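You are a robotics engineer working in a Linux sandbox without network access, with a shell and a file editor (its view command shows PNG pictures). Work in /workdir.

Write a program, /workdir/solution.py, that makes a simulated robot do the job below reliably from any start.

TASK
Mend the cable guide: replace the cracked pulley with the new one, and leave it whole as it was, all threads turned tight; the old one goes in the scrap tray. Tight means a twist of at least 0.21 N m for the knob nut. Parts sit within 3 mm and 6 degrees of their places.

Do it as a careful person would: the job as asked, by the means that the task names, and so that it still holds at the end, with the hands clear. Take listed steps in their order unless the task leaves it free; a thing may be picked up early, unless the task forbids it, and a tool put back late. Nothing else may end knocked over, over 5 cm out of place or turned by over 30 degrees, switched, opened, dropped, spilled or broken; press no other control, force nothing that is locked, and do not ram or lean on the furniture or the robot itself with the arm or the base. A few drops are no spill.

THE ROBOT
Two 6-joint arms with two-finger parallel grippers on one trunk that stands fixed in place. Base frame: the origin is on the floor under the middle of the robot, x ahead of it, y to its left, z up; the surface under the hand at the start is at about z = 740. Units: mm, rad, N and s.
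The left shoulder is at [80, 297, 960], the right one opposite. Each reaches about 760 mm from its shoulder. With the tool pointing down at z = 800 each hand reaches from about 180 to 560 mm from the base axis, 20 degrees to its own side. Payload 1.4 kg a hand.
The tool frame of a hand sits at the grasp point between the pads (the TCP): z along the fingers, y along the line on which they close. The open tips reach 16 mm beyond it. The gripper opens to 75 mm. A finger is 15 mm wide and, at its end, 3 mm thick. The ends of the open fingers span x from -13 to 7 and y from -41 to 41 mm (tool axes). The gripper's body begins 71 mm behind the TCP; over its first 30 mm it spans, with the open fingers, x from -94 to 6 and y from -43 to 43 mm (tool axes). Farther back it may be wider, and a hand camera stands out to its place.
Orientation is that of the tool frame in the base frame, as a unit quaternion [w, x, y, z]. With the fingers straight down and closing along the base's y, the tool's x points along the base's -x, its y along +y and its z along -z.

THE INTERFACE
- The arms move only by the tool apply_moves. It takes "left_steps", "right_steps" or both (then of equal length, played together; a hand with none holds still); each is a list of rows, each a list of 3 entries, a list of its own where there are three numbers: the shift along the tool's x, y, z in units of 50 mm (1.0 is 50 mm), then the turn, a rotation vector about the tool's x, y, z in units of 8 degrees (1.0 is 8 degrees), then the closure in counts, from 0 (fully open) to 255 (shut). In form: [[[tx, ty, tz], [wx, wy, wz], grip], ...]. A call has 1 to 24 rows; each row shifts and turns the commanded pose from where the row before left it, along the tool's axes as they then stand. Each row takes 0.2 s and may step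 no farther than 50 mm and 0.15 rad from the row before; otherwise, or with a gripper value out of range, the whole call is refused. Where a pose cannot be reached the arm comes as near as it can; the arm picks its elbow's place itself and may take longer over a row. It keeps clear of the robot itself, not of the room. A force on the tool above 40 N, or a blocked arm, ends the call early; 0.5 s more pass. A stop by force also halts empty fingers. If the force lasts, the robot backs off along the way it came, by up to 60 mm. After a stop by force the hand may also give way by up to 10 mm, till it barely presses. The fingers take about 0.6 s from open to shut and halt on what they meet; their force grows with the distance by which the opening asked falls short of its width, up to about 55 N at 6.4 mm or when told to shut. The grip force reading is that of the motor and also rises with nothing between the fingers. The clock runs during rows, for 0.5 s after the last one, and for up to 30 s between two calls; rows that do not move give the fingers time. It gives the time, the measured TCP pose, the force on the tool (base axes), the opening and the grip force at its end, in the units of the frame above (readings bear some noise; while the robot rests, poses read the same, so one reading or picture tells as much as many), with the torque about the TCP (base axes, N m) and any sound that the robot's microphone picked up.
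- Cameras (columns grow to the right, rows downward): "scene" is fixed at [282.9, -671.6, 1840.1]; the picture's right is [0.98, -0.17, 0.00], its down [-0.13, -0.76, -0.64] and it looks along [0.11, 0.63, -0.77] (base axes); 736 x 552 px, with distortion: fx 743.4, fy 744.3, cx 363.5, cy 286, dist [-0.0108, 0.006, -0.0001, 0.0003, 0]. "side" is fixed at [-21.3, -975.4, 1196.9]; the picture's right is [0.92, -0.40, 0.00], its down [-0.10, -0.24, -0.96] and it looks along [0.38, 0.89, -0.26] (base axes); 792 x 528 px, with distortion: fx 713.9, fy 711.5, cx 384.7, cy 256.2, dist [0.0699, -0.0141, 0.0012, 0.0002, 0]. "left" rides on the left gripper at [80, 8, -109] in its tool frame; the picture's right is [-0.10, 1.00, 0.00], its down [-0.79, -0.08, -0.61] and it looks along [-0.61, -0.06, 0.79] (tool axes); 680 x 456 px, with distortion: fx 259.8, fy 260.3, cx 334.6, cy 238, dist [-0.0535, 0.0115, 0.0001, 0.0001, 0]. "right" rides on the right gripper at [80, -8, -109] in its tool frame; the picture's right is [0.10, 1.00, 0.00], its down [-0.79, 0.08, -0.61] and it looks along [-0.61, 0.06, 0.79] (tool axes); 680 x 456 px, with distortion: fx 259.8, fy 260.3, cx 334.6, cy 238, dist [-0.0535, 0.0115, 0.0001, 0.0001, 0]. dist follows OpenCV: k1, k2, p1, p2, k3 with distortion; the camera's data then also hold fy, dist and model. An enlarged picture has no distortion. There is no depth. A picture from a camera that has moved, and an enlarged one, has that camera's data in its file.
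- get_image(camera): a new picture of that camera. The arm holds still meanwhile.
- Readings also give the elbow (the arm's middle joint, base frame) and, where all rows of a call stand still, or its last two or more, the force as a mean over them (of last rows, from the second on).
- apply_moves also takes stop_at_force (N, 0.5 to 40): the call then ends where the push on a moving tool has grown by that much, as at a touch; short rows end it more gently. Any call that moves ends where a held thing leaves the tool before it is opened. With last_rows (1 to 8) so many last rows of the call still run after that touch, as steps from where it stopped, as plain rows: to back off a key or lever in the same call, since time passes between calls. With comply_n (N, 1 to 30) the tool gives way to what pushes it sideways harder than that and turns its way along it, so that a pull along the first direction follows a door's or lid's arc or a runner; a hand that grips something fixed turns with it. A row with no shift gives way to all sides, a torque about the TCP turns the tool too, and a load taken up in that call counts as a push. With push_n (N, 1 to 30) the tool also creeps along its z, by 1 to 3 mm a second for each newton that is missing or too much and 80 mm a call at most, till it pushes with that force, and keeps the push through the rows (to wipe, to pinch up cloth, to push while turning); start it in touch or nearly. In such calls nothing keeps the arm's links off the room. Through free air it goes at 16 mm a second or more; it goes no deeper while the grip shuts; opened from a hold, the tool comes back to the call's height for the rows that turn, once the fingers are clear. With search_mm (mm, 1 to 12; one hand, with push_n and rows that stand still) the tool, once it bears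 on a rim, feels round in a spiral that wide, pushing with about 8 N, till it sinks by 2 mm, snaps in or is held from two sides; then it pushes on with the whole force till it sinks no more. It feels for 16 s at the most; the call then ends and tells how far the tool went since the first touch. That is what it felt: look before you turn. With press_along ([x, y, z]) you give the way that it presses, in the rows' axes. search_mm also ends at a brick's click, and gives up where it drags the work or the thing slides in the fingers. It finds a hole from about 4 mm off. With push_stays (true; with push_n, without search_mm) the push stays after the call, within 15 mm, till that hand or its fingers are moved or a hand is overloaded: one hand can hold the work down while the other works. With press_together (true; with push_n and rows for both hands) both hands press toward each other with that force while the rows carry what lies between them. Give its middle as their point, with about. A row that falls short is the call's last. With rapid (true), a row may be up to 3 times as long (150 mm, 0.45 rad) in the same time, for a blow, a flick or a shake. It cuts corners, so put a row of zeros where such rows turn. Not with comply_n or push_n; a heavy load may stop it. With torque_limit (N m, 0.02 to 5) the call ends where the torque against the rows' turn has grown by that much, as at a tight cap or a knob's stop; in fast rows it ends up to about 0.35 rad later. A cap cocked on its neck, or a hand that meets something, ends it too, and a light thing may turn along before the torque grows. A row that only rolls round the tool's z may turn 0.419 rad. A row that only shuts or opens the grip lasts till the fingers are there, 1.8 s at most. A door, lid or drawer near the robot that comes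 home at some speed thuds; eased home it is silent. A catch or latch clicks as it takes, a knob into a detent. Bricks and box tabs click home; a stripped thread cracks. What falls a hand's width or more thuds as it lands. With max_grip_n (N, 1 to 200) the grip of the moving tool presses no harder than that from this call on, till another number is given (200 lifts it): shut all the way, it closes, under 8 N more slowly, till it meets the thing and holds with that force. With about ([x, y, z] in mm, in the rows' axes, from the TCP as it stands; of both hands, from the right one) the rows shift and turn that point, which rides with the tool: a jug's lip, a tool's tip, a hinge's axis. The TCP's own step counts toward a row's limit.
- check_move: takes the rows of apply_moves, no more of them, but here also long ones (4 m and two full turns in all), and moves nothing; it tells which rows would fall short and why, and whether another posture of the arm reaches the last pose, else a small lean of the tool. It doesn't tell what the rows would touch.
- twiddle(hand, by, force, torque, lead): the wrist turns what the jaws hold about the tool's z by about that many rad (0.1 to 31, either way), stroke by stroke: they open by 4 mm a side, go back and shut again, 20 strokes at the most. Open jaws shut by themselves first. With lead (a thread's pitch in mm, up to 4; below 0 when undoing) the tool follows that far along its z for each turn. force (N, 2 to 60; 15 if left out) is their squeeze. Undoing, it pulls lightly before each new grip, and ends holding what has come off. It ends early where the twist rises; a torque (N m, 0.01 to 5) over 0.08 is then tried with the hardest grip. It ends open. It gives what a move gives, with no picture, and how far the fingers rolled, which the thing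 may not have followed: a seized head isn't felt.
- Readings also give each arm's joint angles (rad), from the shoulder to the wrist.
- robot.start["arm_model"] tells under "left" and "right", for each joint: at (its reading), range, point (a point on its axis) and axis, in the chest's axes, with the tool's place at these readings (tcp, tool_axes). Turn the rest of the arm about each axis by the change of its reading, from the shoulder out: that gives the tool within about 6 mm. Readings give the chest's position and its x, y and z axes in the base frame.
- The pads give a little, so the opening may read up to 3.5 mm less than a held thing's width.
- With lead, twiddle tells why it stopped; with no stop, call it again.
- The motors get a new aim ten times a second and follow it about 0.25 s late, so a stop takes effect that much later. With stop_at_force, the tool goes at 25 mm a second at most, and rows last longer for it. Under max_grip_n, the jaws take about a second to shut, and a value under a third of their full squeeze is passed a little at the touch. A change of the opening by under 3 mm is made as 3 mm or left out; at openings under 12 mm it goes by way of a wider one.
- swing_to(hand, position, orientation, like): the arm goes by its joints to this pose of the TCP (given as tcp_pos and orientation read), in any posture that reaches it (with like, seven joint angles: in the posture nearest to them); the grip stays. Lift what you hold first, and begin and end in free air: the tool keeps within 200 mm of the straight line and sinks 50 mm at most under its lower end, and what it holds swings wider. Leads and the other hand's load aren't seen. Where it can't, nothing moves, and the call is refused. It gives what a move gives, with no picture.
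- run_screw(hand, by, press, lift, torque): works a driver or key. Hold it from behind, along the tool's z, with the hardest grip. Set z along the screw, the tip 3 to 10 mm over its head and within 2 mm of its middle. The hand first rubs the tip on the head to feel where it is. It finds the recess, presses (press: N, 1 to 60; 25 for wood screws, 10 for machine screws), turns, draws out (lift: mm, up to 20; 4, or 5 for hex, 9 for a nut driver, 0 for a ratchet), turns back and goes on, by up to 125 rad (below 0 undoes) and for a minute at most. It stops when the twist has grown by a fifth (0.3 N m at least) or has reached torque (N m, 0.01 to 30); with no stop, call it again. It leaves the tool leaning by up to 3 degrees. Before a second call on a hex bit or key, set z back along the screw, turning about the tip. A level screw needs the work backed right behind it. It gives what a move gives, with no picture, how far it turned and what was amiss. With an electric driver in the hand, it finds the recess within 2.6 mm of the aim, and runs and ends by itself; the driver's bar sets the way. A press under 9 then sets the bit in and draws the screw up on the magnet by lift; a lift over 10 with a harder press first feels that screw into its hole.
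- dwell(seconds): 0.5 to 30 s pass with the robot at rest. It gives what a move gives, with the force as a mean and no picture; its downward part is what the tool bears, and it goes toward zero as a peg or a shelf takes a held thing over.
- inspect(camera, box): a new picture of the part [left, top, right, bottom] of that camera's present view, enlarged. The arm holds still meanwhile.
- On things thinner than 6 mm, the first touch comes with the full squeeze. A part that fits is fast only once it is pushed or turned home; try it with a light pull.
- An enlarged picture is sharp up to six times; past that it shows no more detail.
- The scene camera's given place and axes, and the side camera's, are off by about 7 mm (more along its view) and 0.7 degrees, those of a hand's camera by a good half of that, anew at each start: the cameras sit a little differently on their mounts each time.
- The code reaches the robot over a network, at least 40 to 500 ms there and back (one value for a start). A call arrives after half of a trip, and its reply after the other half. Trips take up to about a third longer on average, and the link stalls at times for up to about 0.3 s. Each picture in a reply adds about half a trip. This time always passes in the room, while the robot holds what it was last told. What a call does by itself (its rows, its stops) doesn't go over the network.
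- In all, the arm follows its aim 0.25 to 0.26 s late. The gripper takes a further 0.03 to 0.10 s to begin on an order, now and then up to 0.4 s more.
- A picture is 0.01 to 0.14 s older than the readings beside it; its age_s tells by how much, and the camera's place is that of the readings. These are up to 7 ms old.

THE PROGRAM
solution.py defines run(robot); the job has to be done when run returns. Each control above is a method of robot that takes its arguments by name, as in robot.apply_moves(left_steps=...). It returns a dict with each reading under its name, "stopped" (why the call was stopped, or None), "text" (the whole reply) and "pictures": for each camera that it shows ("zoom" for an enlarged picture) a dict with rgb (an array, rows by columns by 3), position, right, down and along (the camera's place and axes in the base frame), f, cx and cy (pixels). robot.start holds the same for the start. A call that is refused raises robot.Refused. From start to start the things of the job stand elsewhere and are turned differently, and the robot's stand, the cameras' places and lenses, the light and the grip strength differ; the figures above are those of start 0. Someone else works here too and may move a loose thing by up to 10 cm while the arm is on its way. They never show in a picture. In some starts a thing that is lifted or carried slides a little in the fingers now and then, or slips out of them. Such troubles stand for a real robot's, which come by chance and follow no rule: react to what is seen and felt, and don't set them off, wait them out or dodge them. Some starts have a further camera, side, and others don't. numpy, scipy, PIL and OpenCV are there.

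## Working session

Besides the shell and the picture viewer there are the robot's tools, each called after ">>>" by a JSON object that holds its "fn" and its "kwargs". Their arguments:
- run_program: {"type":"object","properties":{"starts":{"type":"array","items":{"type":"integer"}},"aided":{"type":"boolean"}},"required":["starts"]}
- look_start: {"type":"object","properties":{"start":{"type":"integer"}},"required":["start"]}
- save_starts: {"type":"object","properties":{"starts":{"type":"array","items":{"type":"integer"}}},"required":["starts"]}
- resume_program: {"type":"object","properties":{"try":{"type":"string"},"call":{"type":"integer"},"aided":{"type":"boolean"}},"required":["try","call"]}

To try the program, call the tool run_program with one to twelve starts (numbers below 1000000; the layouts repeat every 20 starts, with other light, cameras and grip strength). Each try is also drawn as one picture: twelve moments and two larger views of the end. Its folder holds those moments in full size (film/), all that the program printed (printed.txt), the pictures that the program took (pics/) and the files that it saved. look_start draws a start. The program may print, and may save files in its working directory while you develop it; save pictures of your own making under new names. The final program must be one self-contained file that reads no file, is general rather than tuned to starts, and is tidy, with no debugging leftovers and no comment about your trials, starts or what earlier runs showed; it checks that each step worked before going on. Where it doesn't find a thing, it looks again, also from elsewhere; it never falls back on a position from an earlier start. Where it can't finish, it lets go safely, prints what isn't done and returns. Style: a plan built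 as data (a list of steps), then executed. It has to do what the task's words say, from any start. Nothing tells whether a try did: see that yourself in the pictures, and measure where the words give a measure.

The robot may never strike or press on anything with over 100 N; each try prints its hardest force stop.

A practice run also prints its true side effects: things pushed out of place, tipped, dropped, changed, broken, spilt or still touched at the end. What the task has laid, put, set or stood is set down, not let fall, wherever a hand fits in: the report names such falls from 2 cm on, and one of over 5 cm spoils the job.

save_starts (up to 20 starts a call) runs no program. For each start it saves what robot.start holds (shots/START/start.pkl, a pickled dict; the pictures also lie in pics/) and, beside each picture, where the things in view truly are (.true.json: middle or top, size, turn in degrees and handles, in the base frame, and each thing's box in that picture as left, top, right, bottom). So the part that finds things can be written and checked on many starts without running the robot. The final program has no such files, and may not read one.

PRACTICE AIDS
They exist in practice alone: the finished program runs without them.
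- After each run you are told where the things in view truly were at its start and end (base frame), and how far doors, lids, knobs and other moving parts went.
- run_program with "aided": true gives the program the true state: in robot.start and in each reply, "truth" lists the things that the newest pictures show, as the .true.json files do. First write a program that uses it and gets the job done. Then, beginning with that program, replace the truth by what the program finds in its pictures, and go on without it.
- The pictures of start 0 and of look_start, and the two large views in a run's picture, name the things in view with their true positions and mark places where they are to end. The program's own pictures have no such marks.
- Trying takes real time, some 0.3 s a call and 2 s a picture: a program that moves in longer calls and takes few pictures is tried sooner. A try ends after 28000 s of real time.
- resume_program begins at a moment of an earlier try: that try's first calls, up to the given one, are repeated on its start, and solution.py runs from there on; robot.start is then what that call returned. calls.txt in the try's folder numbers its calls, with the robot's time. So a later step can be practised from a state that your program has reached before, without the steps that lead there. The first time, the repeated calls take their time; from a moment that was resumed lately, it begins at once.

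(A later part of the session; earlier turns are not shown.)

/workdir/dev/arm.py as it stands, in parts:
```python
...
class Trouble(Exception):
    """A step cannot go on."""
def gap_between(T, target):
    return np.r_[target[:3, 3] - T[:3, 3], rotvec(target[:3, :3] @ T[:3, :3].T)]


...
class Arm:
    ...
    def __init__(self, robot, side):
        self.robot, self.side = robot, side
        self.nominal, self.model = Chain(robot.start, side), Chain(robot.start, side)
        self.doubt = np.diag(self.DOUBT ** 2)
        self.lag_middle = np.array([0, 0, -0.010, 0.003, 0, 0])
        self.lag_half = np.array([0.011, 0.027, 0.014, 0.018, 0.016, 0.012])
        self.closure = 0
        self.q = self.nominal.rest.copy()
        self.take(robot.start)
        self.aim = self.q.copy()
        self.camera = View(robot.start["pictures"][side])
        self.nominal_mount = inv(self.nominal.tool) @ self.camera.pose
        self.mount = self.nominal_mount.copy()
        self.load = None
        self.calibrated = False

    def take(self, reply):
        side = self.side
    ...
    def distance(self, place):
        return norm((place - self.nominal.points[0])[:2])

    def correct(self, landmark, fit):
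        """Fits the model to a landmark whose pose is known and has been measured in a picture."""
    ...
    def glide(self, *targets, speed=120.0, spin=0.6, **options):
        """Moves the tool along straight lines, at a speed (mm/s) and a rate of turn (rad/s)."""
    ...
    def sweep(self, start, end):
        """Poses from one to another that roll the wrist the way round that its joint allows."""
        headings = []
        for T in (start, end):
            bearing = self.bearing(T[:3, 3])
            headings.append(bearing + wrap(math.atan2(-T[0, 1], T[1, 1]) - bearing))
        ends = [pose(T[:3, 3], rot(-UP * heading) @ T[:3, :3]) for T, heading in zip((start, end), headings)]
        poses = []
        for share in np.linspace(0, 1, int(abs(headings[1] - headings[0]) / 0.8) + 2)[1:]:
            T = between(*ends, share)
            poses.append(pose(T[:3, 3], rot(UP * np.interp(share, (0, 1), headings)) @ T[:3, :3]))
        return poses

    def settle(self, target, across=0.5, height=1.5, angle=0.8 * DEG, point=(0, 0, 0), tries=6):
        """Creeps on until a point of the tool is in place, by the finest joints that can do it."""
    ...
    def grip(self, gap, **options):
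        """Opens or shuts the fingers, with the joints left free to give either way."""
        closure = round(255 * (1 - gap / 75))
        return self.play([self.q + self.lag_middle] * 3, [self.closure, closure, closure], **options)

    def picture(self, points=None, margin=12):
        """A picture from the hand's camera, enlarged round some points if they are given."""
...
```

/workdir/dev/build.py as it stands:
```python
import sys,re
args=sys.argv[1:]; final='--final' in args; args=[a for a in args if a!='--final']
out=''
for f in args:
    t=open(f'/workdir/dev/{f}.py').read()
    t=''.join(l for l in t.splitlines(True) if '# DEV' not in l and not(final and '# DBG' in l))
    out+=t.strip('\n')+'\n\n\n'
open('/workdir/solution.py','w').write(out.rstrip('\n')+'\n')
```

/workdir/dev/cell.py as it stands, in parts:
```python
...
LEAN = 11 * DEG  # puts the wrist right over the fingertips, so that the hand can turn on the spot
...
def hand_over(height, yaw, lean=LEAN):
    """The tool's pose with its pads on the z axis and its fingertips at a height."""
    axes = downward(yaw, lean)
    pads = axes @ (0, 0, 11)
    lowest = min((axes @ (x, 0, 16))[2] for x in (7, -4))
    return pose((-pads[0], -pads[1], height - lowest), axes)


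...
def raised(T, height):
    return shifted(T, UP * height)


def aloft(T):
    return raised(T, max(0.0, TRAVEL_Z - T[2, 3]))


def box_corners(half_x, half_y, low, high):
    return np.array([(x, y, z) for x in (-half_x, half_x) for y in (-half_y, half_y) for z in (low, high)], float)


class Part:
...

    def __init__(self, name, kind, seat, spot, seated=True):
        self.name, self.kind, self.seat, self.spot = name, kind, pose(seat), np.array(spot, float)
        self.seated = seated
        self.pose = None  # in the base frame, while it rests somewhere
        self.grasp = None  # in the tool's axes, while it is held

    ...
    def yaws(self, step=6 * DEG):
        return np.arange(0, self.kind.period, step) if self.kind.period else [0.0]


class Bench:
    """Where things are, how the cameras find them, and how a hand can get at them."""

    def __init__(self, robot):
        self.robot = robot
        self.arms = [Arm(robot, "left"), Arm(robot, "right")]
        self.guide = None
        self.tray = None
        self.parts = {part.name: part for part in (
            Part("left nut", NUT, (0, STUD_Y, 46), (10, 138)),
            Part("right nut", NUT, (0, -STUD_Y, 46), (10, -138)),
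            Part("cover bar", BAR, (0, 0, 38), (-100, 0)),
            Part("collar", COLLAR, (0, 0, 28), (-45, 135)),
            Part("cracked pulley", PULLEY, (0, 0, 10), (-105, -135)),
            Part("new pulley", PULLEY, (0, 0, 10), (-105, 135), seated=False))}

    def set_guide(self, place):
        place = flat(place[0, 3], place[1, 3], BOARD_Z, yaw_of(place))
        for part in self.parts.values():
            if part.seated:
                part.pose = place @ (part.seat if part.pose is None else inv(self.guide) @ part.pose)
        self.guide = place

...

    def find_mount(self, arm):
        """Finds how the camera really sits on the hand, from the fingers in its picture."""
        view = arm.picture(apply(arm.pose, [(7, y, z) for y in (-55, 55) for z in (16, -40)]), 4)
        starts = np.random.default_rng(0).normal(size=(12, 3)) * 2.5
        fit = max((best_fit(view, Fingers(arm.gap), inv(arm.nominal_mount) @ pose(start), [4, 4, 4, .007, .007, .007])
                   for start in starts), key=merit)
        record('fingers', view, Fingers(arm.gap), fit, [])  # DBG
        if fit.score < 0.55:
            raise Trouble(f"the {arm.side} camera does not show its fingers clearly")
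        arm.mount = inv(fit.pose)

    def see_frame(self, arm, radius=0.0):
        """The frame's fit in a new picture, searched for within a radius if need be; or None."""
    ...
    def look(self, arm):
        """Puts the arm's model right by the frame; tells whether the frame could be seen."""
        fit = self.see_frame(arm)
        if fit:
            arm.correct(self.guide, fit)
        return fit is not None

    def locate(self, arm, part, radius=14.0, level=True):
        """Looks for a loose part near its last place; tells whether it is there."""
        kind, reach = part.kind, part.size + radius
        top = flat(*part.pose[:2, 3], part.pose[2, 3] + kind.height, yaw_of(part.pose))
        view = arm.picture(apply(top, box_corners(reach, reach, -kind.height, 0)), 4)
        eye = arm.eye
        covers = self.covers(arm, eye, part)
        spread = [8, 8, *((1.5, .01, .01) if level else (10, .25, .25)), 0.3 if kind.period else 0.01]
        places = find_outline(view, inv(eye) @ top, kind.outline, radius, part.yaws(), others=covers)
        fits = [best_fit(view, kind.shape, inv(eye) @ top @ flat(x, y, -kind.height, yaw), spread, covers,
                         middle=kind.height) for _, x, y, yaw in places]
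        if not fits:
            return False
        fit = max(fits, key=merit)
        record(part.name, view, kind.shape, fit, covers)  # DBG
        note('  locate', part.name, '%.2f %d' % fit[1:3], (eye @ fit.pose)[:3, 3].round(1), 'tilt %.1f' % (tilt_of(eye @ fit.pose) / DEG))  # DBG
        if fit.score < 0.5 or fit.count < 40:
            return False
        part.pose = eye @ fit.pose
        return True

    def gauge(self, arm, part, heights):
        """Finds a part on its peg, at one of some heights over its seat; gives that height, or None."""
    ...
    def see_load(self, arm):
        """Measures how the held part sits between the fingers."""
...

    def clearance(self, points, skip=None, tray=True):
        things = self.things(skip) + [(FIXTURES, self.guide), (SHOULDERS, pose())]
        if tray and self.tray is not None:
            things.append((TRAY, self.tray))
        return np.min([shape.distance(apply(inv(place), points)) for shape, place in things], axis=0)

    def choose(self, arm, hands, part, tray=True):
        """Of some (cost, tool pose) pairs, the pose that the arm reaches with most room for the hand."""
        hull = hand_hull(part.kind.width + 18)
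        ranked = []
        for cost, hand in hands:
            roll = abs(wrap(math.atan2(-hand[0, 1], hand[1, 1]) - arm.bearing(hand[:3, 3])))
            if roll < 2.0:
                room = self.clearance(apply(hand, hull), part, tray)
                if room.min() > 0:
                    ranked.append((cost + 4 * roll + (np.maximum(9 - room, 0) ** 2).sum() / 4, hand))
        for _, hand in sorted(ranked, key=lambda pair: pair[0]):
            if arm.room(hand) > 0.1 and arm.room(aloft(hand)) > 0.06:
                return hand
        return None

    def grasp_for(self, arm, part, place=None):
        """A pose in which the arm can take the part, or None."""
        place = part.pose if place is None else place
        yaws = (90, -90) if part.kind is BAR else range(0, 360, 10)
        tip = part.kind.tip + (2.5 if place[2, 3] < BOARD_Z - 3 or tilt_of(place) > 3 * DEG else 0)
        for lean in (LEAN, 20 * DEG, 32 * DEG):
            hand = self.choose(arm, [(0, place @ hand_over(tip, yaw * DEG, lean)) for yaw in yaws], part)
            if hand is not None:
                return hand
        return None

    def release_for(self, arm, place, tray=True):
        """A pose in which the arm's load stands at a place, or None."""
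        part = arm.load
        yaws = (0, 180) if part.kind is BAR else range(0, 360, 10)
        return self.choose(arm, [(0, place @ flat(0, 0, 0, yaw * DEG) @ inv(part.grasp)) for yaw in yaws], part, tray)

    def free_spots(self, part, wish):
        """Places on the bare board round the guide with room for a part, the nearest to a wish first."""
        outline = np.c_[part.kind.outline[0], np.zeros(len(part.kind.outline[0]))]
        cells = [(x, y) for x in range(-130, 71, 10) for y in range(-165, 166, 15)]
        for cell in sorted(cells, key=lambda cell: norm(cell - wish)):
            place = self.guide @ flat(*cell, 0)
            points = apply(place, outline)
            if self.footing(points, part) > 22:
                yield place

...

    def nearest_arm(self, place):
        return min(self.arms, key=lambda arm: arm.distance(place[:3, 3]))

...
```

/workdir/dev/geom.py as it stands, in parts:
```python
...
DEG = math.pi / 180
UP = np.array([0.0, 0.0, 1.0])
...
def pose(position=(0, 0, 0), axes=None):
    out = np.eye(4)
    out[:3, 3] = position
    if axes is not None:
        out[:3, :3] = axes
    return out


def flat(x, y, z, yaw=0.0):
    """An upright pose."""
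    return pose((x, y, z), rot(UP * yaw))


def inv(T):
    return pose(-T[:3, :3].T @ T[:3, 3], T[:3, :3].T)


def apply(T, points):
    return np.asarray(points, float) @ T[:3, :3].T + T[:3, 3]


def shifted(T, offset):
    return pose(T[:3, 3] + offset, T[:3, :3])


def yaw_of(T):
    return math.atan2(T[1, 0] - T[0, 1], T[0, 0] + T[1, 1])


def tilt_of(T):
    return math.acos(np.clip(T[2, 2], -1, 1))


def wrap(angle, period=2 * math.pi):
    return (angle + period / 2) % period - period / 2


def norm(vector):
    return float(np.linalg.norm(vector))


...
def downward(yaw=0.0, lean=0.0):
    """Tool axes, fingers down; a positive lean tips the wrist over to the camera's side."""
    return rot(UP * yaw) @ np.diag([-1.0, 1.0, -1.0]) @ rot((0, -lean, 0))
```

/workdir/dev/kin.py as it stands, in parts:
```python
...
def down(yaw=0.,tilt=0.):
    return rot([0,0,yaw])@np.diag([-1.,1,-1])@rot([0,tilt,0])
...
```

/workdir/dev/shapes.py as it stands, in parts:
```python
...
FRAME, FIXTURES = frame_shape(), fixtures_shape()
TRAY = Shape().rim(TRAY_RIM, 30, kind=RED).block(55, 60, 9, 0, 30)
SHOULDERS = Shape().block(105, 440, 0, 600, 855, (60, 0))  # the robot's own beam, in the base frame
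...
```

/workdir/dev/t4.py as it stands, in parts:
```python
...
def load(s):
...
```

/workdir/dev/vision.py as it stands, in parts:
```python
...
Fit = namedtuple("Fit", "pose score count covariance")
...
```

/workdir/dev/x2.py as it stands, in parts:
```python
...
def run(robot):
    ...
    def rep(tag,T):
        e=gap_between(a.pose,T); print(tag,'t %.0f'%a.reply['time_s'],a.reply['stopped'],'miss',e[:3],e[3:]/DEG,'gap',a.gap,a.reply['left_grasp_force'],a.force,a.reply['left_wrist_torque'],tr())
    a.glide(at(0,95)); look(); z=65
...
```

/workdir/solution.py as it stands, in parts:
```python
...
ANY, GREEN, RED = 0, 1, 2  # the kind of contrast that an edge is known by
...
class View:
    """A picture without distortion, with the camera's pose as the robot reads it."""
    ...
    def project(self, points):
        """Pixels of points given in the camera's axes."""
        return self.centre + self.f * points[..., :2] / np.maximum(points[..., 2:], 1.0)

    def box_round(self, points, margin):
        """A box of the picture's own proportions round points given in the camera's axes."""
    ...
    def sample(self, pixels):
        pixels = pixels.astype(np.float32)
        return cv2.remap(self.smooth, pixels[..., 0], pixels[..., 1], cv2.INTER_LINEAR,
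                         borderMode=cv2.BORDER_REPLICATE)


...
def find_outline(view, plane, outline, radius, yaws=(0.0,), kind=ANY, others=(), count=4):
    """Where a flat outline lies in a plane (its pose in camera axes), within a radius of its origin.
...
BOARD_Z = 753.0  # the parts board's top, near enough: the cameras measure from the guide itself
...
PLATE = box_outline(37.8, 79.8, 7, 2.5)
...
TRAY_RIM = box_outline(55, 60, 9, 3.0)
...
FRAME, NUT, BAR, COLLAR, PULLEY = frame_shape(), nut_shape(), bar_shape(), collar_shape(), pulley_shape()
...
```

```bash
cd /workdir && python3 - <<'EOF'
p='/workdir/dev/cell.py'; t=open(p).read()
old=t[t.index('    def clearance(self'):t.index('    def choose(self')]
new='''    def obstacles(self, skip, tray=True):
        things = self.things(skip) + [(FIXTURES, self.guide), (SHOULDERS, pose())]
        return things + [(TRAY, self.tray)] * (tray and self.tray is not None)

'''
t=t.replace(old,new)
t=t.replace('''        ranked = []
        for cost, hand in hands:
            roll = abs(wrap(math.atan2(-hand[0, 1], hand[1, 1]) - arm.bearing(hand[:3, 3])))
            if roll < 2.0:
                room = self.clearance(apply(hand, hull), part, tray)
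                if room.min() > 0:
                    ranked.append((cost + 4 * roll + (np.maximum(9 - room, 0) ** 2).sum() / 4, hand))
''','''        obstacles = [(shape, inv(place)) for shape, place in self.obstacles(part, tray)]
        now, ranked = arm.pose, []
        for hand in hands:
            roll = abs(wrap(heading_of(hand) - arm.bearing(hand[:3, 3])))
            if roll > 2.0:
                continue
            room = np.min([shape.distance(apply(back @ hand, hull)) for shape, back in obstacles], axis=0)
            way = gap_between(now, hand)
            change = 25 * norm(way[3:]) if norm(way[:2]) < 20 else 0
            if room.min() > 0:
                ranked.append((4 * roll + change + (np.maximum(9 - room, 0) ** 2).sum() / 4, hand))
''')
t=t.replace('Of some (cost, tool pose) pairs, the pose that','Of some tool poses, the one that')
t=t.replace("[(0, place @ hand_over(tip, yaw * DEG, lean)) for yaw in yaws]","[place @ hand_over(tip, yaw * DEG, lean) for yaw in yaws]")
t=t.replace("[(0, place @ flat(0, 0, 0, yaw * DEG) @ inv(part.grasp)) for yaw in yaws]","[place @ flat(0, 0, 0, yaw * DEG) @ inv(part.grasp) for yaw in yaws]")
old=t[t.index("            points = apply(place, outline)"):t.index('    def nearest_arm')]
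new='''            if all(shape.distance(apply(inv(at) @ place, outline), BOARD_Z + 1 - at[2, 3]).min() > 22
                   for shape, at in self.obstacles(part)):
                yield place

'''
t=t.replace(old,new)
t=t.replace('''    def find_mount(self''','''    def fixed_view(self, camera, centre=None, radius=None):
        """A picture from a fixed camera, enlarged round a place if one is given."""
        if centre is None:
            return View(self.robot.get_image(camera=camera)["pictures"][camera])
        whole = self.fixed[camera]
        box = whole.box_round(apply(inv(whole.pose) @ centre, box_corners(radius, radius, 0, 20)), 2)
        return View(self.robot.inspect(camera=camera, box=box)["pictures"]["zoom"])

    def sight_guide(self):
        """Where the fixed cameras see the guide's green plate, the likeliest place first."""
        places = []
        for camera in self.fixed:
            view = self.fixed_view(camera)
            plane = inv(view.pose) @ flat(420, 0, BOARD_Z + 8)
            places += find_outline(view, plane, PLATE, 300, np.arange(-24, 25, 6) * DEG, GREEN, count=2)
        return [flat(420 + x, y, BOARD_Z, yaw) for score, x, y, yaw in sorted(places, reverse=True) if score > 0.25]

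    def scene_view(self, centre, radius):
        """An enlarged scene picture, with the camera's pose put right by where it sees the guide."""
        view = self.fixed_view("scene", centre, radius)
        return view, shifted(view.pose, self.scene_error)

    def true_scene_camera(self):
        view = self.fixed_view("scene", self.guide, 140)
        places = find_outline(view, inv(view.pose) @ self.guide @ pose(UP * 8), PLATE, 45, kind=GREEN, count=1)
        if places and places[0][0] > 0.25:
            self.scene_error = -self.guide[:3, :3] @ (*places[0][1:3], 0)

    def sight_tray(self, arm=None):
        """Finds the scrap tray by its red rim, with the scene camera or near by with a hand's."""
        if arm:
            centre, radius, covers = self.tray, 120, self.covers(arm, arm.eye)
            view, eye = arm.picture(apply(centre, box_corners(150, 150, 0, 30))), arm.eye
        else:
            centre, radius, covers = self.guide @ pose((0, -200, 0)), 300, []
            view, eye = self.scene_view(centre, radius)
        rim = flat(*centre[:2, 3], BOARD_Z + 30, yaw_of(centre))
        places = find_outline(view, inv(eye) @ rim, TRAY_RIM, radius, np.arange(-90, 90, 6) * DEG, RED, covers, 1)
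        note('  tray', places)  # DBG
        if not places or places[0][0] < 0.2:
            return False
        _, x, y, yaw = places[0]
        self.tray = rim @ flat(x, y, -30, yaw)
        record('tray', view, TRAY, Fit(inv(eye) @ self.tray, places[0][0], 0, None), covers)  # DBG
        return True

    def sight(self, part):
        """Where the scene camera sees something like a loose part, the likeliest place first."""
        kind, found = part.kind, []
        for y in (-300, 0, 300):
            top = self.guide @ flat(-20, y, kind.height - 4)
            view, eye = self.scene_view(top, 220)
            covers = [(shape, inv(eye) @ place) for shape, place in self.obstacles(part)]
            for score, x, y, yaw in find_outline(view, inv(eye) @ top, kind.outline, 230, part.yaws(), others=covers, count=8):
                place = top @ flat(x, y, 0, yaw)
                found.append((score * part.likeness(view, inv(eye) @ place), raised(place, -kind.height)))
        found.sort(key=lambda pair: -pair[0])
        note('  sight', part.name, [(round(s, 2), p[:2, 3].round()) for s, p in found[:4]])  # DBG
        return [place for score, place in found if score > 0.08]

    def find_mount(self''',1)
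t=t.replace('''        self.guide = None
        self.tray = None
''','''        self.fixed = {name: View(picture) for name, picture in robot.start["pictures"].items()
                      if name in ("scene", "side")}
        self.scene_error = np.zeros(3)
        self.guide = None
        self.tray = None
''',1)
t=t.replace('''        return np.arange(0, self.kind.period, step) if self.kind.period else [0.0]
''','''        return np.arange(0, self.kind.period, step) if self.kind.period else [0.0]

    def likeness(self, view, top):
        """How well (0 to 1) the colour of a top face at this pose, against its ground, suits the part."""
        points, normals = self.kind.outline
        face, ground = (np.median(view.sample(view.project(apply(top, np.c_[ring, ring[:, 0] * 0]))[None])[0], axis=0)
                        for ring in (points - 3 * normals, points + 18 * normals))
        red, green, blue = np.log((face + 5) / (ground + 5))
        self.seen_colour = (round(float(green), 2), round(float(blue - red), 2))  # DBG
        brightness, blueness = self.colour
        return float(np.exp(-0.5 * (((green - brightness) / 0.6) ** 2 + ((blue - red - blueness) / 0.25) ** 2)))
''',1)
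t=t.replace('''name, kind, seat, spot, seated=True):''','''name, kind, seat, spot, colour, seated=True):''')
t=t.replace('''        self.seated = seated
''','''        self.colour = colour  # brightness and blueness, as logarithms of their ratios to the wood's
        self.seated = seated
''')
for a,b in [("(10, 138))","(10, 138), (-1.0, 0.4))"),("(10, -138))","(10, -138), (-1.0, 0.4))"),("(-100, 0))","(-100, 0), (0.3, 0.45))"),("(-45, 135))","(-45, 135), (-0.1, -0.4))"),("(-105, -135))","(-105, -135), (0.0, 0.1))"),("(-105, 135), seated","(-105, 135), (0.7, 0.4), seated")]:
    assert a in t; t=t.replace(a,b)
t=t.replace('''(eye @ fit.pose)[:3, 3].round(1), 'tilt %.1f' % (tilt_of(eye @ fit.pose) / DEG))''','''(eye @ fit.pose)[:3, 3].round(1), 'tilt %.1f' % (tilt_of(eye @ fit.pose) / DEG), 'like %.2f' % part.likeness(view, fit.pose @ pose(UP * kind.height)), part.seen_colour)''')
open(p,'w').write(t)
p='/workdir/dev/arm.py'; t=open(p).read()
t=t.replace("wrap(math.atan2(-T[0, 1], T[1, 1]) - bearing)","wrap(heading_of(T) - bearing)")
t=t.replace("        self.calibrated = False\n","        self.calibrated = False\n        self.resting = False\n")
open(p,'w').write(t)
p='/workdir/dev/geom.py'; t=open(p).read()
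t=t.replace('''def tilt_of''','''def heading_of(tool):
    """The yaw of a tool that points down."""
    return math.atan2(-tool[0, 1], tool[1, 1])


def tilt_of''',1)
open(p,'w').write(t)
EOF
cat > dev/job.py <<'EOF'
from cell import *  # DEV

# ---------------------------------------------------------------- the job

PITCH = 1.25  # the studs' thread, mm a turn
THREAD = 8.0  # how far a nut runs on it
CARRY_N = 40
TURN_N = 25


class Missing(Trouble):
    """A part is not where it was thought to be."""

    def __init__(self, part):
        super().__init__(f"the {part.name} is not where it was")
        self.part = part


class Job(Bench):
    """The steps that the plan is made of."""

    # ------------------------------------------------------------ moving

    def move(self, arm, *targets, **options):
        stopped = arm.glide(*targets, **options)
        if arm.load and arm.gap < arm.load.kind.width - 8:
            part = self.drop_load(arm)
            raise Missing(part)
        if stopped:
            raise Trouble(f"the {arm.side} arm was stopped: {stopped}")

    def drop_load(self, arm):
        """Takes note that the hand's load now rests below it."""
        part, arm.load = arm.load, None
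        place = arm.pose @ part.grasp
        part.pose, part.grasp = flat(*place[:2, 3], BOARD_Z, yaw_of(place)), None
        return part

    def travel(self, arm, target):
        """Goes to a pose, over the top of everything unless it is close by."""
        way = gap_between(arm.pose, target)
        if norm(way[:2]) < 12 and norm(way[3:]) < 15 * DEG:
            return self.move(arm, target, speed=50)
        start, end = aloft(arm.pose), aloft(target)
        self.move(arm, start, *arm.sweep(start, end), target, speed=130)

    def rest(self, arm):
        if not arm.resting:
            self.travel(arm, pose((250, 340 if arm.side == "left" else -340, 1000), downward(0, LEAN)))
            arm.resting = True

    def engage(self, arm):
        """Clears the way for an arm and makes sure that it knows where it is."""
        self.rest(self.other(arm))
        arm.resting = False
        if not arm.calibrated:
            self.calibrate(arm)

    def vantage(self, arm, place, height, aside=0.0):
        """Takes the hand to where its camera looks down on a place."""
        bearing = arm.bearing(place[:3, 3])
        for back in range(20, 300, 25):
            hand = flat(*place[:2, 3], BOARD_Z, bearing + aside) @ pose((-back, 0, 0)) @ hand_over(height, 0)
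            if arm.room(hand) > 0.15:
                return self.travel(arm, hand)
        raise Trouble(f"the {arm.side} arm cannot look at {np.round(place[:2, 3])}")

    def calibrate(self, arm):
        """Finds the camera's mount, then the guide, and fits the arm's model to it from a few sides."""
        first = not any(each.calibrated for each in self.arms)
        self.vantage(arm, self.guide, 150)
        self.find_mount(arm)
        fit = self.see_frame(arm, 45)
        if fit is None:
            raise Trouble(f"the {arm.side} camera does not find the guide")
        if first:
            self.set_guide(arm.eye @ fit.pose)
        arm.correct(self.guide, fit)
        for aside in (0.7, -0.7):
            self.vantage(arm, self.guide, 110, aside)
            self.look(arm)
        arm.calibrated = True

    # ------------------------------------------------------------ handling

    def search(self, part):
        """Finds a loose part anywhere: by the scene camera first, then close up with a hand's."""
        for arm in self.arms:
            self.rest(arm)
        last, part.pose = part.pose, None
        for place in self.sight(part)[:4]:
            arm = self.nearest_arm(place)
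            self.engage(arm)
            self.vantage(arm, place, 90)
            part.pose = place
            if self.locate(arm, part, 35, level=False):
                return
        part.pose = last
        raise Trouble(f"the {part.name} cannot be found")

    def pick(self, arm, part):
        """Takes a part from where it rests and lifts it clear."""
        kind = part.kind
        self.engage(arm)
        arm.grip(kind.width + 18)
        for height in (50, kind.height + 4):
            self.travel(arm, raised(self.needed(self.grasp_for(arm, part), arm, part), height))
            self.look(arm)
            if not part.seated:
                flat_on_board = abs(part.pose[2, 3] - BOARD_Z) < 2 and tilt_of(part.pose) < 2 * DEG
                if not self.locate(arm, part, level=flat_on_board):
                    raise Missing(part)
        hand = self.needed(self.grasp_for(arm, part), arm, part)
        self.move(arm, raised(hand, kind.height + 2), speed=40)
        self.move(arm, hand, speed=20)
        arm.settle(hand, 1.0, 0.8, tries=3)
        note('  at grasp', gap_between(arm.pose, hand)[:3].round(1))  # DBG
        self.close_on(arm, part)
        self.lift(arm)

    def needed(self, hand, arm, part):
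        if hand is None:
            raise Trouble(f"the {arm.side} hand cannot get at the {part.name}")
        return hand

    def close_on(self, arm, part):
        arm.grip(0, max_grip_n=CARRY_N)
        if not -5 < arm.gap - part.kind.width < 3:
            arm.grip(part.kind.width + 18)
            raise Trouble(f"the fingers did not close on the {part.name}")
        self.take_load(arm, part)

    def take_load(self, arm, part):
        part.grasp = inv(arm.pose) @ part.pose
        part.grasp[1, 3] = 0
        arm.load, part.pose = part, None

    def lift(self, arm):
        part = arm.load
        foot = (arm.pose @ part.grasp)[2, 3] - BOARD_Z
        rise = part.kind.peg - foot + 10 if part.seated else 25
        self.move(arm, raised(arm.pose, rise), speed=20, learn=False)
        part.seated = False
        self.check_load(arm)

    def check_load(self, arm):
        if not self.see_load(arm):
            raise Trouble(f"the {arm.load.name} is not seen in the fingers")

    def put(self, arm, place, tray=True):
        """Sets the load down at a place and draws the hand back."""
        part = arm.load
        self.travel(arm, raised(self.needed(self.release_for(arm, place, tray), arm, part), 40))
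        self.look(arm)
        self.check_load(arm)
        hand = self.needed(self.release_for(arm, place, tray), arm, part)
        self.move(arm, raised(hand, 7), speed=50)
        self.move(arm, raised(hand, -1.5), speed=15, learn=False)
        note('  set down', gap_between(arm.pose, hand)[:3].round(1))  # DBG
        self.let_go(arm)
        self.move(arm, raised(arm.pose, 45), speed=60)
        part.pose[2, 3] = place[2, 3]
        if not self.locate(arm, part):
            raise Missing(part)

    def let_go(self, arm):
        part = self.drop_load(arm)
        arm.grip(part.kind.width + 16)

    def put_by(self, arm, taker):
        """Sets the load down on the board, where the taker can get it again."""
        part = arm.load
        wish = part.spot if part.kind is not PULLEY and part.kind is not COLLAR else \
            part.spot * (1, np.sign(part.spot[1]) * (1 if taker.side == "left" else -1))
        for place in self.free_spots(part, wish):
            if self.release_for(arm, place) is not None and self.grasp_for(taker, part, place) is not None:
                return self.put(arm, place)
        raise Trouble(f"there is no room to set the {part.name} down")

    def take(self, arm, part):
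        """Gets a part into a hand, by way of the other hand if it is out of reach."""
        if arm.load is part:
            return
        other = self.other(arm)
        if other.load is part or self.grasp_for(arm, part) is None:
            if other.load is not part:
                self.pick(other, part)
            self.put_by(other, arm)
        self.pick(arm, part)

    def fitter(self, part):
        """The arm that works at a part's seat."""
        return self.nearest_arm(self.guide @ part.seat)

    # ------------------------------------------------------------ nuts

    def stroke_ends(self, arm, nut):
        """The headings between which the hand can turn a nut."""
        seat = self.guide @ nut.seat
        bearing = arm.bearing(seat[:3, 3])
        ends = []
        for way in (-1, 1):
            reach = 0
            while reach < 100 and arm.room(self.over_nut(nut, 8, bearing + way * (reach + 10) * DEG)) > 0.12:
                reach += 10
            ends.append(bearing + way * reach * DEG)
        if ends[1] - ends[0] < 50 * DEG:
            raise Trouble(f"the {arm.side} hand has no room to turn the {nut.name}")
        return ends

    def over_nut(self, nut, rise, heading):
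        return pose((self.guide @ nut.seat)[:3, 3]) @ hand_over(NUT.tip + rise, heading)

    def turn(self, arm, nut, rises, headings, spin=1.6, **options):
        """Turns the hand about a nut's stud, from one rise and heading to another."""
        count = int(abs(headings[1] - headings[0]) / 0.3) + 1
        path = [self.over_nut(nut, *at) for at in zip(*(np.linspace(*ends, count + 1)[1:] for ends in (rises, headings)))]
        return arm.glide(*path, spin=spin, rapid=spin > 0.7, **options)

    def reach_nut(self, arm, nut, heading):
        """Brings the open fingers down round a nut on its stud; gives the nut's rise."""
        self.engage(arm)
        arm.grip(50)
        self.travel(arm, self.over_nut(nut, 40, heading))
        self.look(arm)
        rise = self.gauge(arm, nut, (0, THREAD / 2, THREAD))
        if rise is None:
            raise Trouble(f"the {nut.name} is not seen on its stud")
        self.move(arm, self.over_nut(nut, rise, heading), speed=40)
        self.look(arm)
        return rise

    def unscrew(self, name):
        """Turns a nut till it rises no more, and lifts it off."""
        nut = self.parts[name]
        arm = self.fitter(nut)
        if not nut.seated:
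            return
        first, last = self.stroke_ends(arm, nut)
        lead = PITCH * (last - first) / (2 * math.pi)
        rise = self.reach_nut(arm, nut, first)
        run = rise
        for stroke in range(int(2 * THREAD / lead) + 2):
            arm.settle(self.over_nut(nut, rise, first), 1.5, 1.5, 2 * DEG, tries=2)
            arm.grip(0, max_grip_n=200 if stroke == 0 else TURN_N)
            run += lead
            risen = min(rise + lead, THREAD + 0.5)
            if self.turn(arm, nut, (rise, risen), (first, last), learn=False):
                raise Trouble(f"the {name} does not turn freely")
            rise = risen
            note('  stroke', stroke, 'run %.1f' % run, arm.gap, arm.torque, truth_of(arm, nut, self.guide))  # DBG
            if run > THREAD + 1.0:
                nut.pose = self.guide @ nut.seat @ flat(0, 0, THREAD, yaw_of(inv(self.guide) @ nut.pose) + (last - first) * self.uncounted)
                self.close_on(arm, nut)
                return self.lift(arm)
            self.uncounted = getattr(self, 'uncounted', 0) + 1
            arm.grip(50)
            self.turn(arm, nut, (rise, rise), (last, first))
            if stroke % 3 == 2 or run > THREAD:
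                self.look(arm)
                seen = self.gauge(arm, nut, (rise,))
                self.uncounted = 1
                if seen is not None and seen < min(run, THREAD) - 1.2:
                    run = rise = seen
        raise Trouble(f"the {name} does not come off")

    # ------------------------------------------------------------ steps

    def survey(self):
        """Finds the guide, the tray and the new pulley."""
        for arm in self.arms:
            self.rest(arm)
        for place in self.sight_guide():
            self.set_guide(place)
            try:
                self.engage(self.nearest_arm(place))
                break
            except Trouble:
                continue
        else:
            raise Trouble("the guide cannot be found")
        for arm in self.arms:
            self.rest(arm)
        self.true_scene_camera()
        if not self.sight_tray():
            raise Trouble("the scrap tray cannot be found")
        self.search(self.parts["new pulley"])

    def set_aside(self, name):
        """Takes a part off the guide and sets it down beside it."""
        part = self.parts[name]
        arm = self.fitter(part)
        if part.seated or arm.load is part:
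            self.take(arm, part)
            self.put_by(arm, arm)

    def scrap(self, name):
        """Lays a part in the scrap tray."""
        part = self.parts[name]
        arm = self.nearest_arm(self.tray)
        self.take(arm, part)
        for _ in range(2):
            self.travel(arm, aloft(self.needed(self.release_for(arm, raised(self.tray, 4), False), arm, part)))
            if not self.sight_tray(arm):
                raise Trouble("the scrap tray is not seen")
        self.put(arm, raised(self.tray, 4), False)

    def fetch(self, name):
        """Brings a part to the guide's side, where it lies flat and can be taken exactly."""
        part = self.parts[name]
        arm = self.nearest_arm(part.pose)
        self.take(arm, part)
        self.put_by(arm, self.fitter(part))

    def mount(self, name):
        """Slides a part onto its peg."""
        part = self.parts[name]
        arm, seat = self.fitter(part), self.guide @ part.seat
        self.take(arm, part)
        entry = part.kind.peg - part.seat[2, 3]
        bottom = THREAD if part.kind is NUT else 0.0
        hand = self.needed(self.release_for(arm, raised(seat, bottom)), arm, part)
        self.travel(arm, raised(hand, entry - bottom + 16))
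        seat = seat @ flat(0, 0, 0, yaw_of(inv(seat) @ hand @ part.grasp) if part.kind is not BAR else
                           math.pi * round(yaw_of(inv(seat) @ hand @ part.grasp) / math.pi))

        def holding(height):
            return raised(seat, height) @ inv(part.grasp)

        def height():
            return (arm.pose @ part.grasp)[2, 3] - seat[2, 3]

        self.look(arm)
        self.check_load(arm)
        self.move(arm, holding(entry + 3), speed=15)
        angle = (0.45 if part.kind is BAR else 0.9) * DEG
        for k in range(5):
            self.look(arm)
            if k == 0:
                self.check_load(arm)
            miss = gap_between(arm.pose @ part.grasp, raised(seat, entry + 3))
            note('  align', miss[:3].round(1), (miss[3:] / DEG).round(1))  # DBG
            if norm(miss[:2]) < 0.55 and norm(miss[3:]) < 1.3 * angle:
                break
            arm.settle(holding(entry + 3), 0.35, 1.5, angle, part.grasp[:3, 3])
        for level in (entry, entry - 3, entry - 6):
            self.move(arm, holding(level), speed=8, learn=False)
            note('  down', level, gap_between(arm.pose, holding(level))[:3].round(1), arm.force)  # DBG
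        if height() > entry - 3:
            arm.picture()  # DBG
            self.move(arm, holding(entry + 10), speed=20)
            raise Trouble(f"the {name} does not go onto its peg")
        self.move(arm, holding(bottom - 1), speed=12, learn=False)
        note('  down', bottom, gap_between(arm.pose, holding(bottom))[:3].round(1), arm.force)  # DBG
        self.let_go(arm)
        part.seated, part.pose = True, raised(seat, bottom)
        self.move(arm, raised(arm.pose, 30), speed=40)
        self.look(arm)
        seen = self.gauge(arm, part, (bottom,))
        if seen is None or abs(seen - bottom) > 2:
            raise Trouble(f"the {name} is not on its seat")

    def tighten(self, name):
        nut = self.parts[name]
        arm = self.fitter(nut)
        last, first = self.stroke_ends(arm, nut)
        lead = PITCH * (first - last) / (2 * math.pi)
        rise = self.reach_nut(arm, nut, first)
        for stroke in range(14):
            arm.settle(self.over_nut(nut, rise, first), 1.5, 1.5, 2 * DEG, tries=2)
            arm.grip(0, max_grip_n=12)
            sunk = max(rise - lead, 0)
            st = self.turn(arm, nut, (rise, sunk - 0.5), (first, last), learn=False)
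            note('  stroke', stroke, st, arm.gap, arm.torque, arm.reply[arm.side + '_grasp_force'], (gap_between(arm.pose, self.over_nut(nut, sunk, last))[3:] / DEG).round(1), truth_of(arm, nut, self.guide))  # DBG
            rise = sunk
            arm.grip(50)
            self.turn(arm, nut, (rise, rise), (last, first))
            if stroke % 3 == 2:
                self.look(arm)
                seen = self.gauge(arm, nut, (rise,))
                rise = rise if seen is None else seen
        self.move(arm, raised(arm.pose, 40), speed=40)

    def withdraw(self):
        for arm in self.arms:
            self.rest(arm)


PLAN = [
    ("survey",),
    ("unscrew", "left nut"),
    ("set_aside", "left nut"),
    ("unscrew", "right nut"),
    ("set_aside", "right nut"),
    ("set_aside", "cover bar"),
    ("set_aside", "collar"),
    ("scrap", "cracked pulley"),
    ("fetch", "new pulley"),
    ("mount", "new pulley"),
    ("mount", "collar"),
    ("mount", "cover bar"),
    ("mount", "left nut"),
    ("tighten", "left nut"),
    ("mount", "right nut"),
    ("tighten", "right nut"),
    ("withdraw",),
]
EOF
cat > dev/devmain.py <<'EOF'
import pickle,time,os,json,traceback
np.set_printoptions(precision=2,suppress=True,linewidth=200)
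class Proxy:
    def __init__(s,r): s.r=r; s.start=r.start; s.Refused=r.Refused; s.n=0; s.last=r.start
    def __getattr__(s,n):
        def f(**k):
            s.n+=1; o=getattr(s.r,n)(**k); s.last=o
            if o.get('stopped'): note('  !!',n,o['stopped'])
            for l in o.get('text','').splitlines():
                if any(w in l.lower() for w in('sound','thud','crack ','cracks','click','heard')): note('  ##',l[:200])
            return o
        return f
PROXY=None; RECORDS=[]; LOG=None
def note(*a):
    if LOG: print('%4d %4.0f'%(PROXY.n,PROXY.last.get('time_s',0)),*a,file=LOG,flush=True)
def shape_name(sh):
    if isinstance(sh,Fingers): return sh.gap
    for k,v in dict(FRAME=FRAME,TRAY=TRAY,FIXTURES=FIXTURES,SHOULDERS=SHOULDERS,NUT=NUT.shape,BAR=BAR.shape,COLLAR=COLLAR.shape,PULLEY=PULLEY.shape).items():
        if v is sh: return k
def record(tag,view,shape,fit,covers):
    if LOG:
        with open('records.pkl','ab') as f: pickle.dump(dict(n=PROXY.n,tag=tag,shape=shape_name(shape),pose=fit.pose,score=fit.score,count=fit.count,covers=[(shape_name(s),T) for s,T in covers],view=view.pose,truth=PROXY.last.get('truth')),f)
def truth_of(arm,part,G):
    T=PROXY.last.get('truth') or []
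    c=(G@part.seat)[:3,3]; key='nut' if 'nut' in part.name else part.name
    L=[t for t in T if key in t['name'] and 'centre' in t]
    if not L: return ''
    t=min(L,key=lambda t:norm(np.array(t['centre'])-c)); f=[t for t in T if 'frame' in t['name']]
    return '%s %s %s'%(t['centre'],t['yaw'],t['tilt'])+(' F %s %s'%(f[0]['centre'],f[0]['tilt']) if f else '')
class Pk(pickle.Pickler):
    def persistent_id(s,o):
        if o is PROXY: return ('proxy',)
        if isinstance(o,type) and globals().get(o.__name__) is o and o.__name__ in('Job','Arm','Chain','View','Part'): return ('g',o.__name__)
        for k in('NUT','BAR','COLLAR','PULLEY'):
            if o is globals()[k]: return ('g',k)
class Up(pickle.Unpickler):
    def persistent_load(s,p): return PROXY if p[0]=='proxy' else globals()[p[1]]
def run(robot):
    global PROXY,LOG
    PROXY=Proxy(robot); LOG=open('log.txt','w'); t0=time.time()
    cfg=json.load(open('/workdir/dev/cfg.json'))
    if robot.start['time_s']>1:
        job,first,PROXY.n=Up(open(cfg['state'],'rb')).load()
        if cfg.get('exec'): exec(open(cfg['exec']).read(),globals(),dict(job=job))
    else: job,first=Job(PROXY),0
    try:
        for i in range(first,min(len(PLAN),cfg.get('stop',99))):
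            Pk(open('state%02d.pkl'%i,'wb')).dump((job,i,PROXY.n))
            note('STEP',i,*PLAN[i],'wall %.0f'%(time.time()-t0))
            if hasattr(job,'attempt'): job.attempt(PLAN[i])
            else: getattr(job,PLAN[i][0])(*PLAN[i][1:])
        Pk(open('state%02d.pkl'%(i+1),'wb')).dump((job,i+1,PROXY.n)); note('END')
    except Exception as e:
        note(traceback.format_exc()); print('FAILED',PLAN[i],repr(e))
    print('wall %.0f'%(time.time()-t0))
EOF
cat > dev/mk.sh <<'EOF'
cd /workdir && python3 dev/build.py geom vision shapes arm cell job devmain && python3 -c "import solution"
EOF
echo '{}' > dev/cfg.json; sh dev/mk.sh
cat > dev/t7.py <<'EOF'
# offline planning check
import sys,pickle,json,time; sys.path.insert(0,'/workdir')
from solution import *
class R: Refused=Exception
for s in range(20):
    r=R(); r.start=pickle.load(open(f'/workdir/shots/{s}/start.pkl','rb'))
    tr={t['name']:t for t in json.load(open(f'/workdir/shots/{s}/pics/000_scene.true.json'))['things']}
    j=Job(r); c=tr['guide frame']['centre']; j.set_guide(flat(*c)); j.tray=j.guide@pose((40,-280,0)); t0=time.time()
    P=j.parts; o=[]
    if 'new pulley' in tr:
        n=tr['new pulley']['centre']; P['new pulley'].pose=flat(n[0],n[1],n[2]-9)
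    else: P['new pulley'].pose=j.guide@flat(0,300,0)
    def d(a,h): return 'NONE' if h is None else '%s%d/%d'%(a.side[0],heading_of(h)/DEG,round(math.asin(np.hypot(h[0,2],h[1,2]))/DEG))
    def by(a,tk,p,h):
        p.grasp=inv(h)@p.pose; a.load=p; p.pose=None
        wish=p.spot if p.kind is not PULLEY and p.kind is not COLLAR else p.spot*(1,np.sign(p.spot[1])*(1 if tk.side=='left' else -1))
        for place in j.free_spots(p,wish):
            h2=j.release_for(a,place); h3=None if h2 is None else j.grasp_for(tk,p,place)
            if h3 is not None: break
        else: o.append('NOSPOT')
        p.pose=place; a.load=None; o.append('>%s%s'%((inv(j.guide)@place)[:2,3].round().astype(int),d(tk,h3)))
        return h3
    for nme in ['left nut','right nut']:
        p=P[nme]; a=j.fitter(p); e=j.stroke_ends(a,p); o.append('| nut %s %d'%(a.side[0],(e[1]-e[0])/DEG)); p.pose=raised(p.pose,8); by(a,a,p,j.over_nut(p,8,e[1]))
    for nme in ['cover bar','collar']:
        p=P[nme]; a=j.fitter(p); h=j.grasp_for(a,p); o.append('| '+nme[:3]+' '+d(a,h))
        if h is not None: by(a,a,p,h)
    p=P['cracked pulley']; a=j.nearest_arm(j.tray); h=j.grasp_for(a,p); o.append('| old '+d(a,h))
    if h is None: b=j.other(a); h=j.grasp_for(b,p); o.append(d(b,h)); h=by(b,a,p,h)
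    p.grasp=inv(h)@p.pose; a.load=p; p.pose=None; o.append(d(a,j.release_for(a,raised(j.tray,4),False))); a.load=None
    p=P['new pulley']; a=j.nearest_arm(p.pose); h=j.grasp_for(a,p); o.append('| new '+d(a,h))
    if h is not None:
        b=j.fitter(p); h=by(a,b,p,h)
    o.append('| on')
    for nme in ['new pulley','collar','cover bar','left nut','right nut']:
        p=P[nme]; b=j.fitter(p); h=j.grasp_for(b,p); p.grasp=inv(h)@p.pose; b.load=p; p.pose=None; o.append(d(b,j.release_for(b,raised(j.guide@p.seat,8*(p.kind is NUT))))); b.load=None; p.pose=j.guide@p.seat
    print(s,int(c[0]),int(c[1]),*o,'%.0fs'%(time.time()-t0),flush=True)
EOF
timeout 550 python3 dev/t7.py
```

```text
0 482 115 | nut l 200 >[ 10 135]l-10/11 | nut l 199 >[ -20 -135]l-40/11 | cov l-90/11 >[-100    0]l-90/11 | col l-19/11 >[-50 135]l-10/11 | old r59/32 r19/32 | new l20/11 >[-110  135]l-10/11 | on l-60/11 l-20/11 l-90/11 l-20/11 l-30/11 5s
1 332 -85 | nut r 200 >[ 10 135]r50/11 | nut r 200 >[  10 -135]r20/11 | cov r90/11 >[-100    0]r90/11 | col r40/11 >[ -50 -135]r59/11 | old r59/11 r-9/11 | new l-59/11 >[-80 120]r80/11 | on r60/11 r40/11 r90/11 r40/11 r29/11 1s
2 382 115 | nut l 200 >[ 10 135]l-10/11 | nut l 200 >[  10 -135]l-40/11 | cov l-90/11 >[-100    0]l-90/11 | col l-30/11 >[-50 135]l-10/11 | old r50/20 r19/20 | new l10/11 >[-110  135]l-69/11 | on l-59/11 l-29/11 l-90/11 l-20/11 l-40/11 1s
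3 432 15 | nut l 200 >[ 10 135]l-19/11 | nut r 200 >[  10 -135]r29/11 | cov l-90/11 >[-100    0]l-90/11 | col l-40/11 >[-50 135]l-19/11 | old r59/11 r0/11 | new l0/11 >[-110  135]l-30/11 | on l-60/11 l-39/11 l-90/11 l-29/11 r29/11 1s
4 382 65 | nut l 200 >[ 10 135]l-19/11 | nut l 200 >[  10 -135]l-50/11 | cov l-90/11 >[-100    0]l-90/11 | col l-40/11 >[-50 135]l-19/11 | old r59/11 r9/11 | new l0/11 >[-110  135]l-69/11 | on l-59/11 l-39/11 l-90/11 l-29/11 l-40/11 1s
5 382 15 | nut l 200 >[ 10 135]l-19/11 | nut r 200 >[  10 -135]r29/11 | cov l-90/11 >[-100    0]l-90/11 | col l-40/11 >[-50 135]l-30/11 | old r59/11 r9/11 | new l0/11 >[-110  135]l-69/11 | on l-59/11 l-40/11 l-90/11 l-39/11 r39/11 1s
6 432 -35 | nut l 200 >[ 10 135]l-30/11 | nut r 200 >[  10 -135]r20/11 | cov r90/11 >[-100    0]r90/11 | col r40/11 >[ -50 -135]r20/11 | old r59/11 r0/11 | new l0/11 >[-120 -120]r29/11 | on r59/11 r40/11 r90/11 l-40/11 r29/11 2s
7 332 65 | nut l 200 >[ 10 135]l0/11 | nut l 200 >[  10 -135]l-50/11 | cov l-90/11 >[-100    0]l-90/11 | col l-40/11 >[-50 135]l-59/11 | old r59/11 r19/11 | new l59/11 >[-110  135]l-90/11 | on l-60/11 l-39/11 l-90/11 l-30/11 l-50/11 1s
8 432 15 | nut l 199 >[ 10 135]l-19/11 | nut r 200 >[  10 -135]r29/11 | cov l-90/11 >[-100    0]l-90/11 | col l-40/11 >[-50 135]l-19/11 | old r59/11 r0/11 | new l70/11 >[-110  135]l-30/11 | on l-60/11 l-39/11 l-90/11 l-29/11 r29/11 1s
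9 332 15 | nut l 200 >[ 10 135]l-30/11 | nut r 200 >[  10 -135]r29/11 | cov l-90/11 >[-100    0]l-90/11 | col l-50/11 >[-50 135]l-59/11 | old r59/11 r9/11 | new l70/11 >[-110  135]l-90/11 | on l-60/11 l-50/11 l-90/11 l-40/11 r39/11 1s
10 382 65 | nut l 200 >[ 10 135]l-19/11 | nut l 200 >[  10 -135]l-50/11 | cov l-90/11 >[-100    0]l-90/11 | col l-40/11 >[-50 135]l-19/11 | old r59/11 r9/11 | new l0/11 >[-110  135]l-69/11 | on l-59/11 l-39/11 l-90/11 l-29/11 l-40/11 1s
11 432 -85 | nut r 200 >[ 10 135]r40/11 | nut r 200 >[  10 -135]r10/11 | cov r90/11 >[-100    0]r90/11 | col r29/11 >[ -50 -135]r10/11 | old r59/11 r-9/11 | new l-10/11 >[-120  120]r50/11 | on r59/11 r29/11 r90/11 r40/11 r19/11 4s
12 432 115 | nut l 200 >[ 10 135]l-10/11 | nut l 200 >[  10 -135]l-40/11 | cov l-90/11 >[-100    0]l-90/11 | col l-30/11 >[-50 135]l-10/11 | old r50/20 r19/20 | new l80/11 >[-110  135]l0/11 | on l-59/11 l-29/11 l-90/11 l-20/11 l-30/11 1s
13 382 -35 | nut l 200 >[ 10 135]l-30/11 | nut r 200 >[  10 -135]r20/11 | cov r90/11 >[-100    0]r90/11 | col r40/11 >[ -50 -135]r29/11 | old r59/11 r0/11 | new l0/11 >[-110 -135]r70/11 | on r59/11 r39/11 r90/11 l-40/11 r29/11 1s
14 382 -85 | nut r 200 >[ 10 135]r50/11 | nut r 200 >[  10 -135]r10/11 | cov r90/11 >[-100    0]r90/11 | col r29/11 >[ -50 -135]r0/11 | old r59/11 r-9/11 | new l0/11 >[-120  120]r70/11 | on r59/11 r29/11 r90/11 r40/11 r29/11 3s
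15 482 -35 | nut l 200 >[ 10 135]l-19/11 | nut r 200 >[  10 -135]r20/11 | cov r90/11 >[-100    0]r90/11 | col r29/11 >[ -50 -135]r20/11 | old r59/11 r0/11 | new l0/11 >[-120  120]r50/11 | on r59/11 r29/11 r90/11 l-29/11 r29/11 4s
16 382 -85 | nut r 200 >[ 10 135]r50/11 | nut r 200 >[  10 -135]r10/11 | cov r90/11 >[-100    0]r90/11 | col r29/11 >[ -50 -135]r20/11 | old r59/11 r-9/11 | new l-59/11 >[-120  120]r70/11 | on r59/11 r29/11 r90/11 r40/11 r29/11 5s
17 332 15 | nut l 199 >[ 10 135]l-30/11 | nut r 200 >[  10 -135]r29/11 | cov l-90/11 >[-100    0]l-90/11 | col l-50/11 >[-50 135]l-59/11 | old r59/11 r9/11 | new l10/11 >[-110  135]l-90/11 | on l-60/11 l-50/11 l-90/11 l-40/11 r39/11 1s
18 432 65 | nut l 200 >[ 10 135]l-10/11 | nut l 200 >[ -10 -135]l-50/11 | cov l-90/11 >[-100    0]l-90/11 | col l-30/11 >[-50 135]l-19/11 | old r50/20 r9/20 | new l0/11 >[-110  135]l-19/11 | on l-60/11 l-29/11 l-90/11 l-29/11 l-40/11 3s
19 432 65 | nut l 200 >[ 10 135]l-10/11 | nut l 200 >[ -10 -135]l-50/11 | cov l-90/11 >[-100    0]l-90/11 | col l-30/11 >[-50 135]l-19/11 | old r50/20 r9/20 | new l0/11 >[-110  135]l-19/11 | on l-60/11 l-29/11 l-90/11 l-29/11 l-40/11 3s
```

```bash
cd /workdir && python3 - <<'EOF'
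p='/workdir/dev/job.py'; t=open(p).read()
old=t[t.index("        wish = part.spot if"):t.index("            if self.release_for(arm, place) is not None and")]
t=t.replace(old,"        for place in self.free_spots(part):\n")
open(p,'w').write(t)
p='/workdir/dev/cell.py'; t=open(p).read()
t=t.replace("def free_spots(self, part, wish):","def free_spots(self, part):").replace("norm(cell - wish)","norm(cell - part.spot)").replace("the nearest to a wish first","the nearest to its spot first").replace("(-45, 135), (-0.1","(-45, -135), (-0.1")
open(p,'w').write(t)
p='/workdir/dev/t7.py'; t=open(p).read()
t=t.replace("j.free_spots(p,wish)","j.free_spots(p)")
open(p,'w').write(t)
EOF
sh dev/mk.sh
```

```text
(no output)
```

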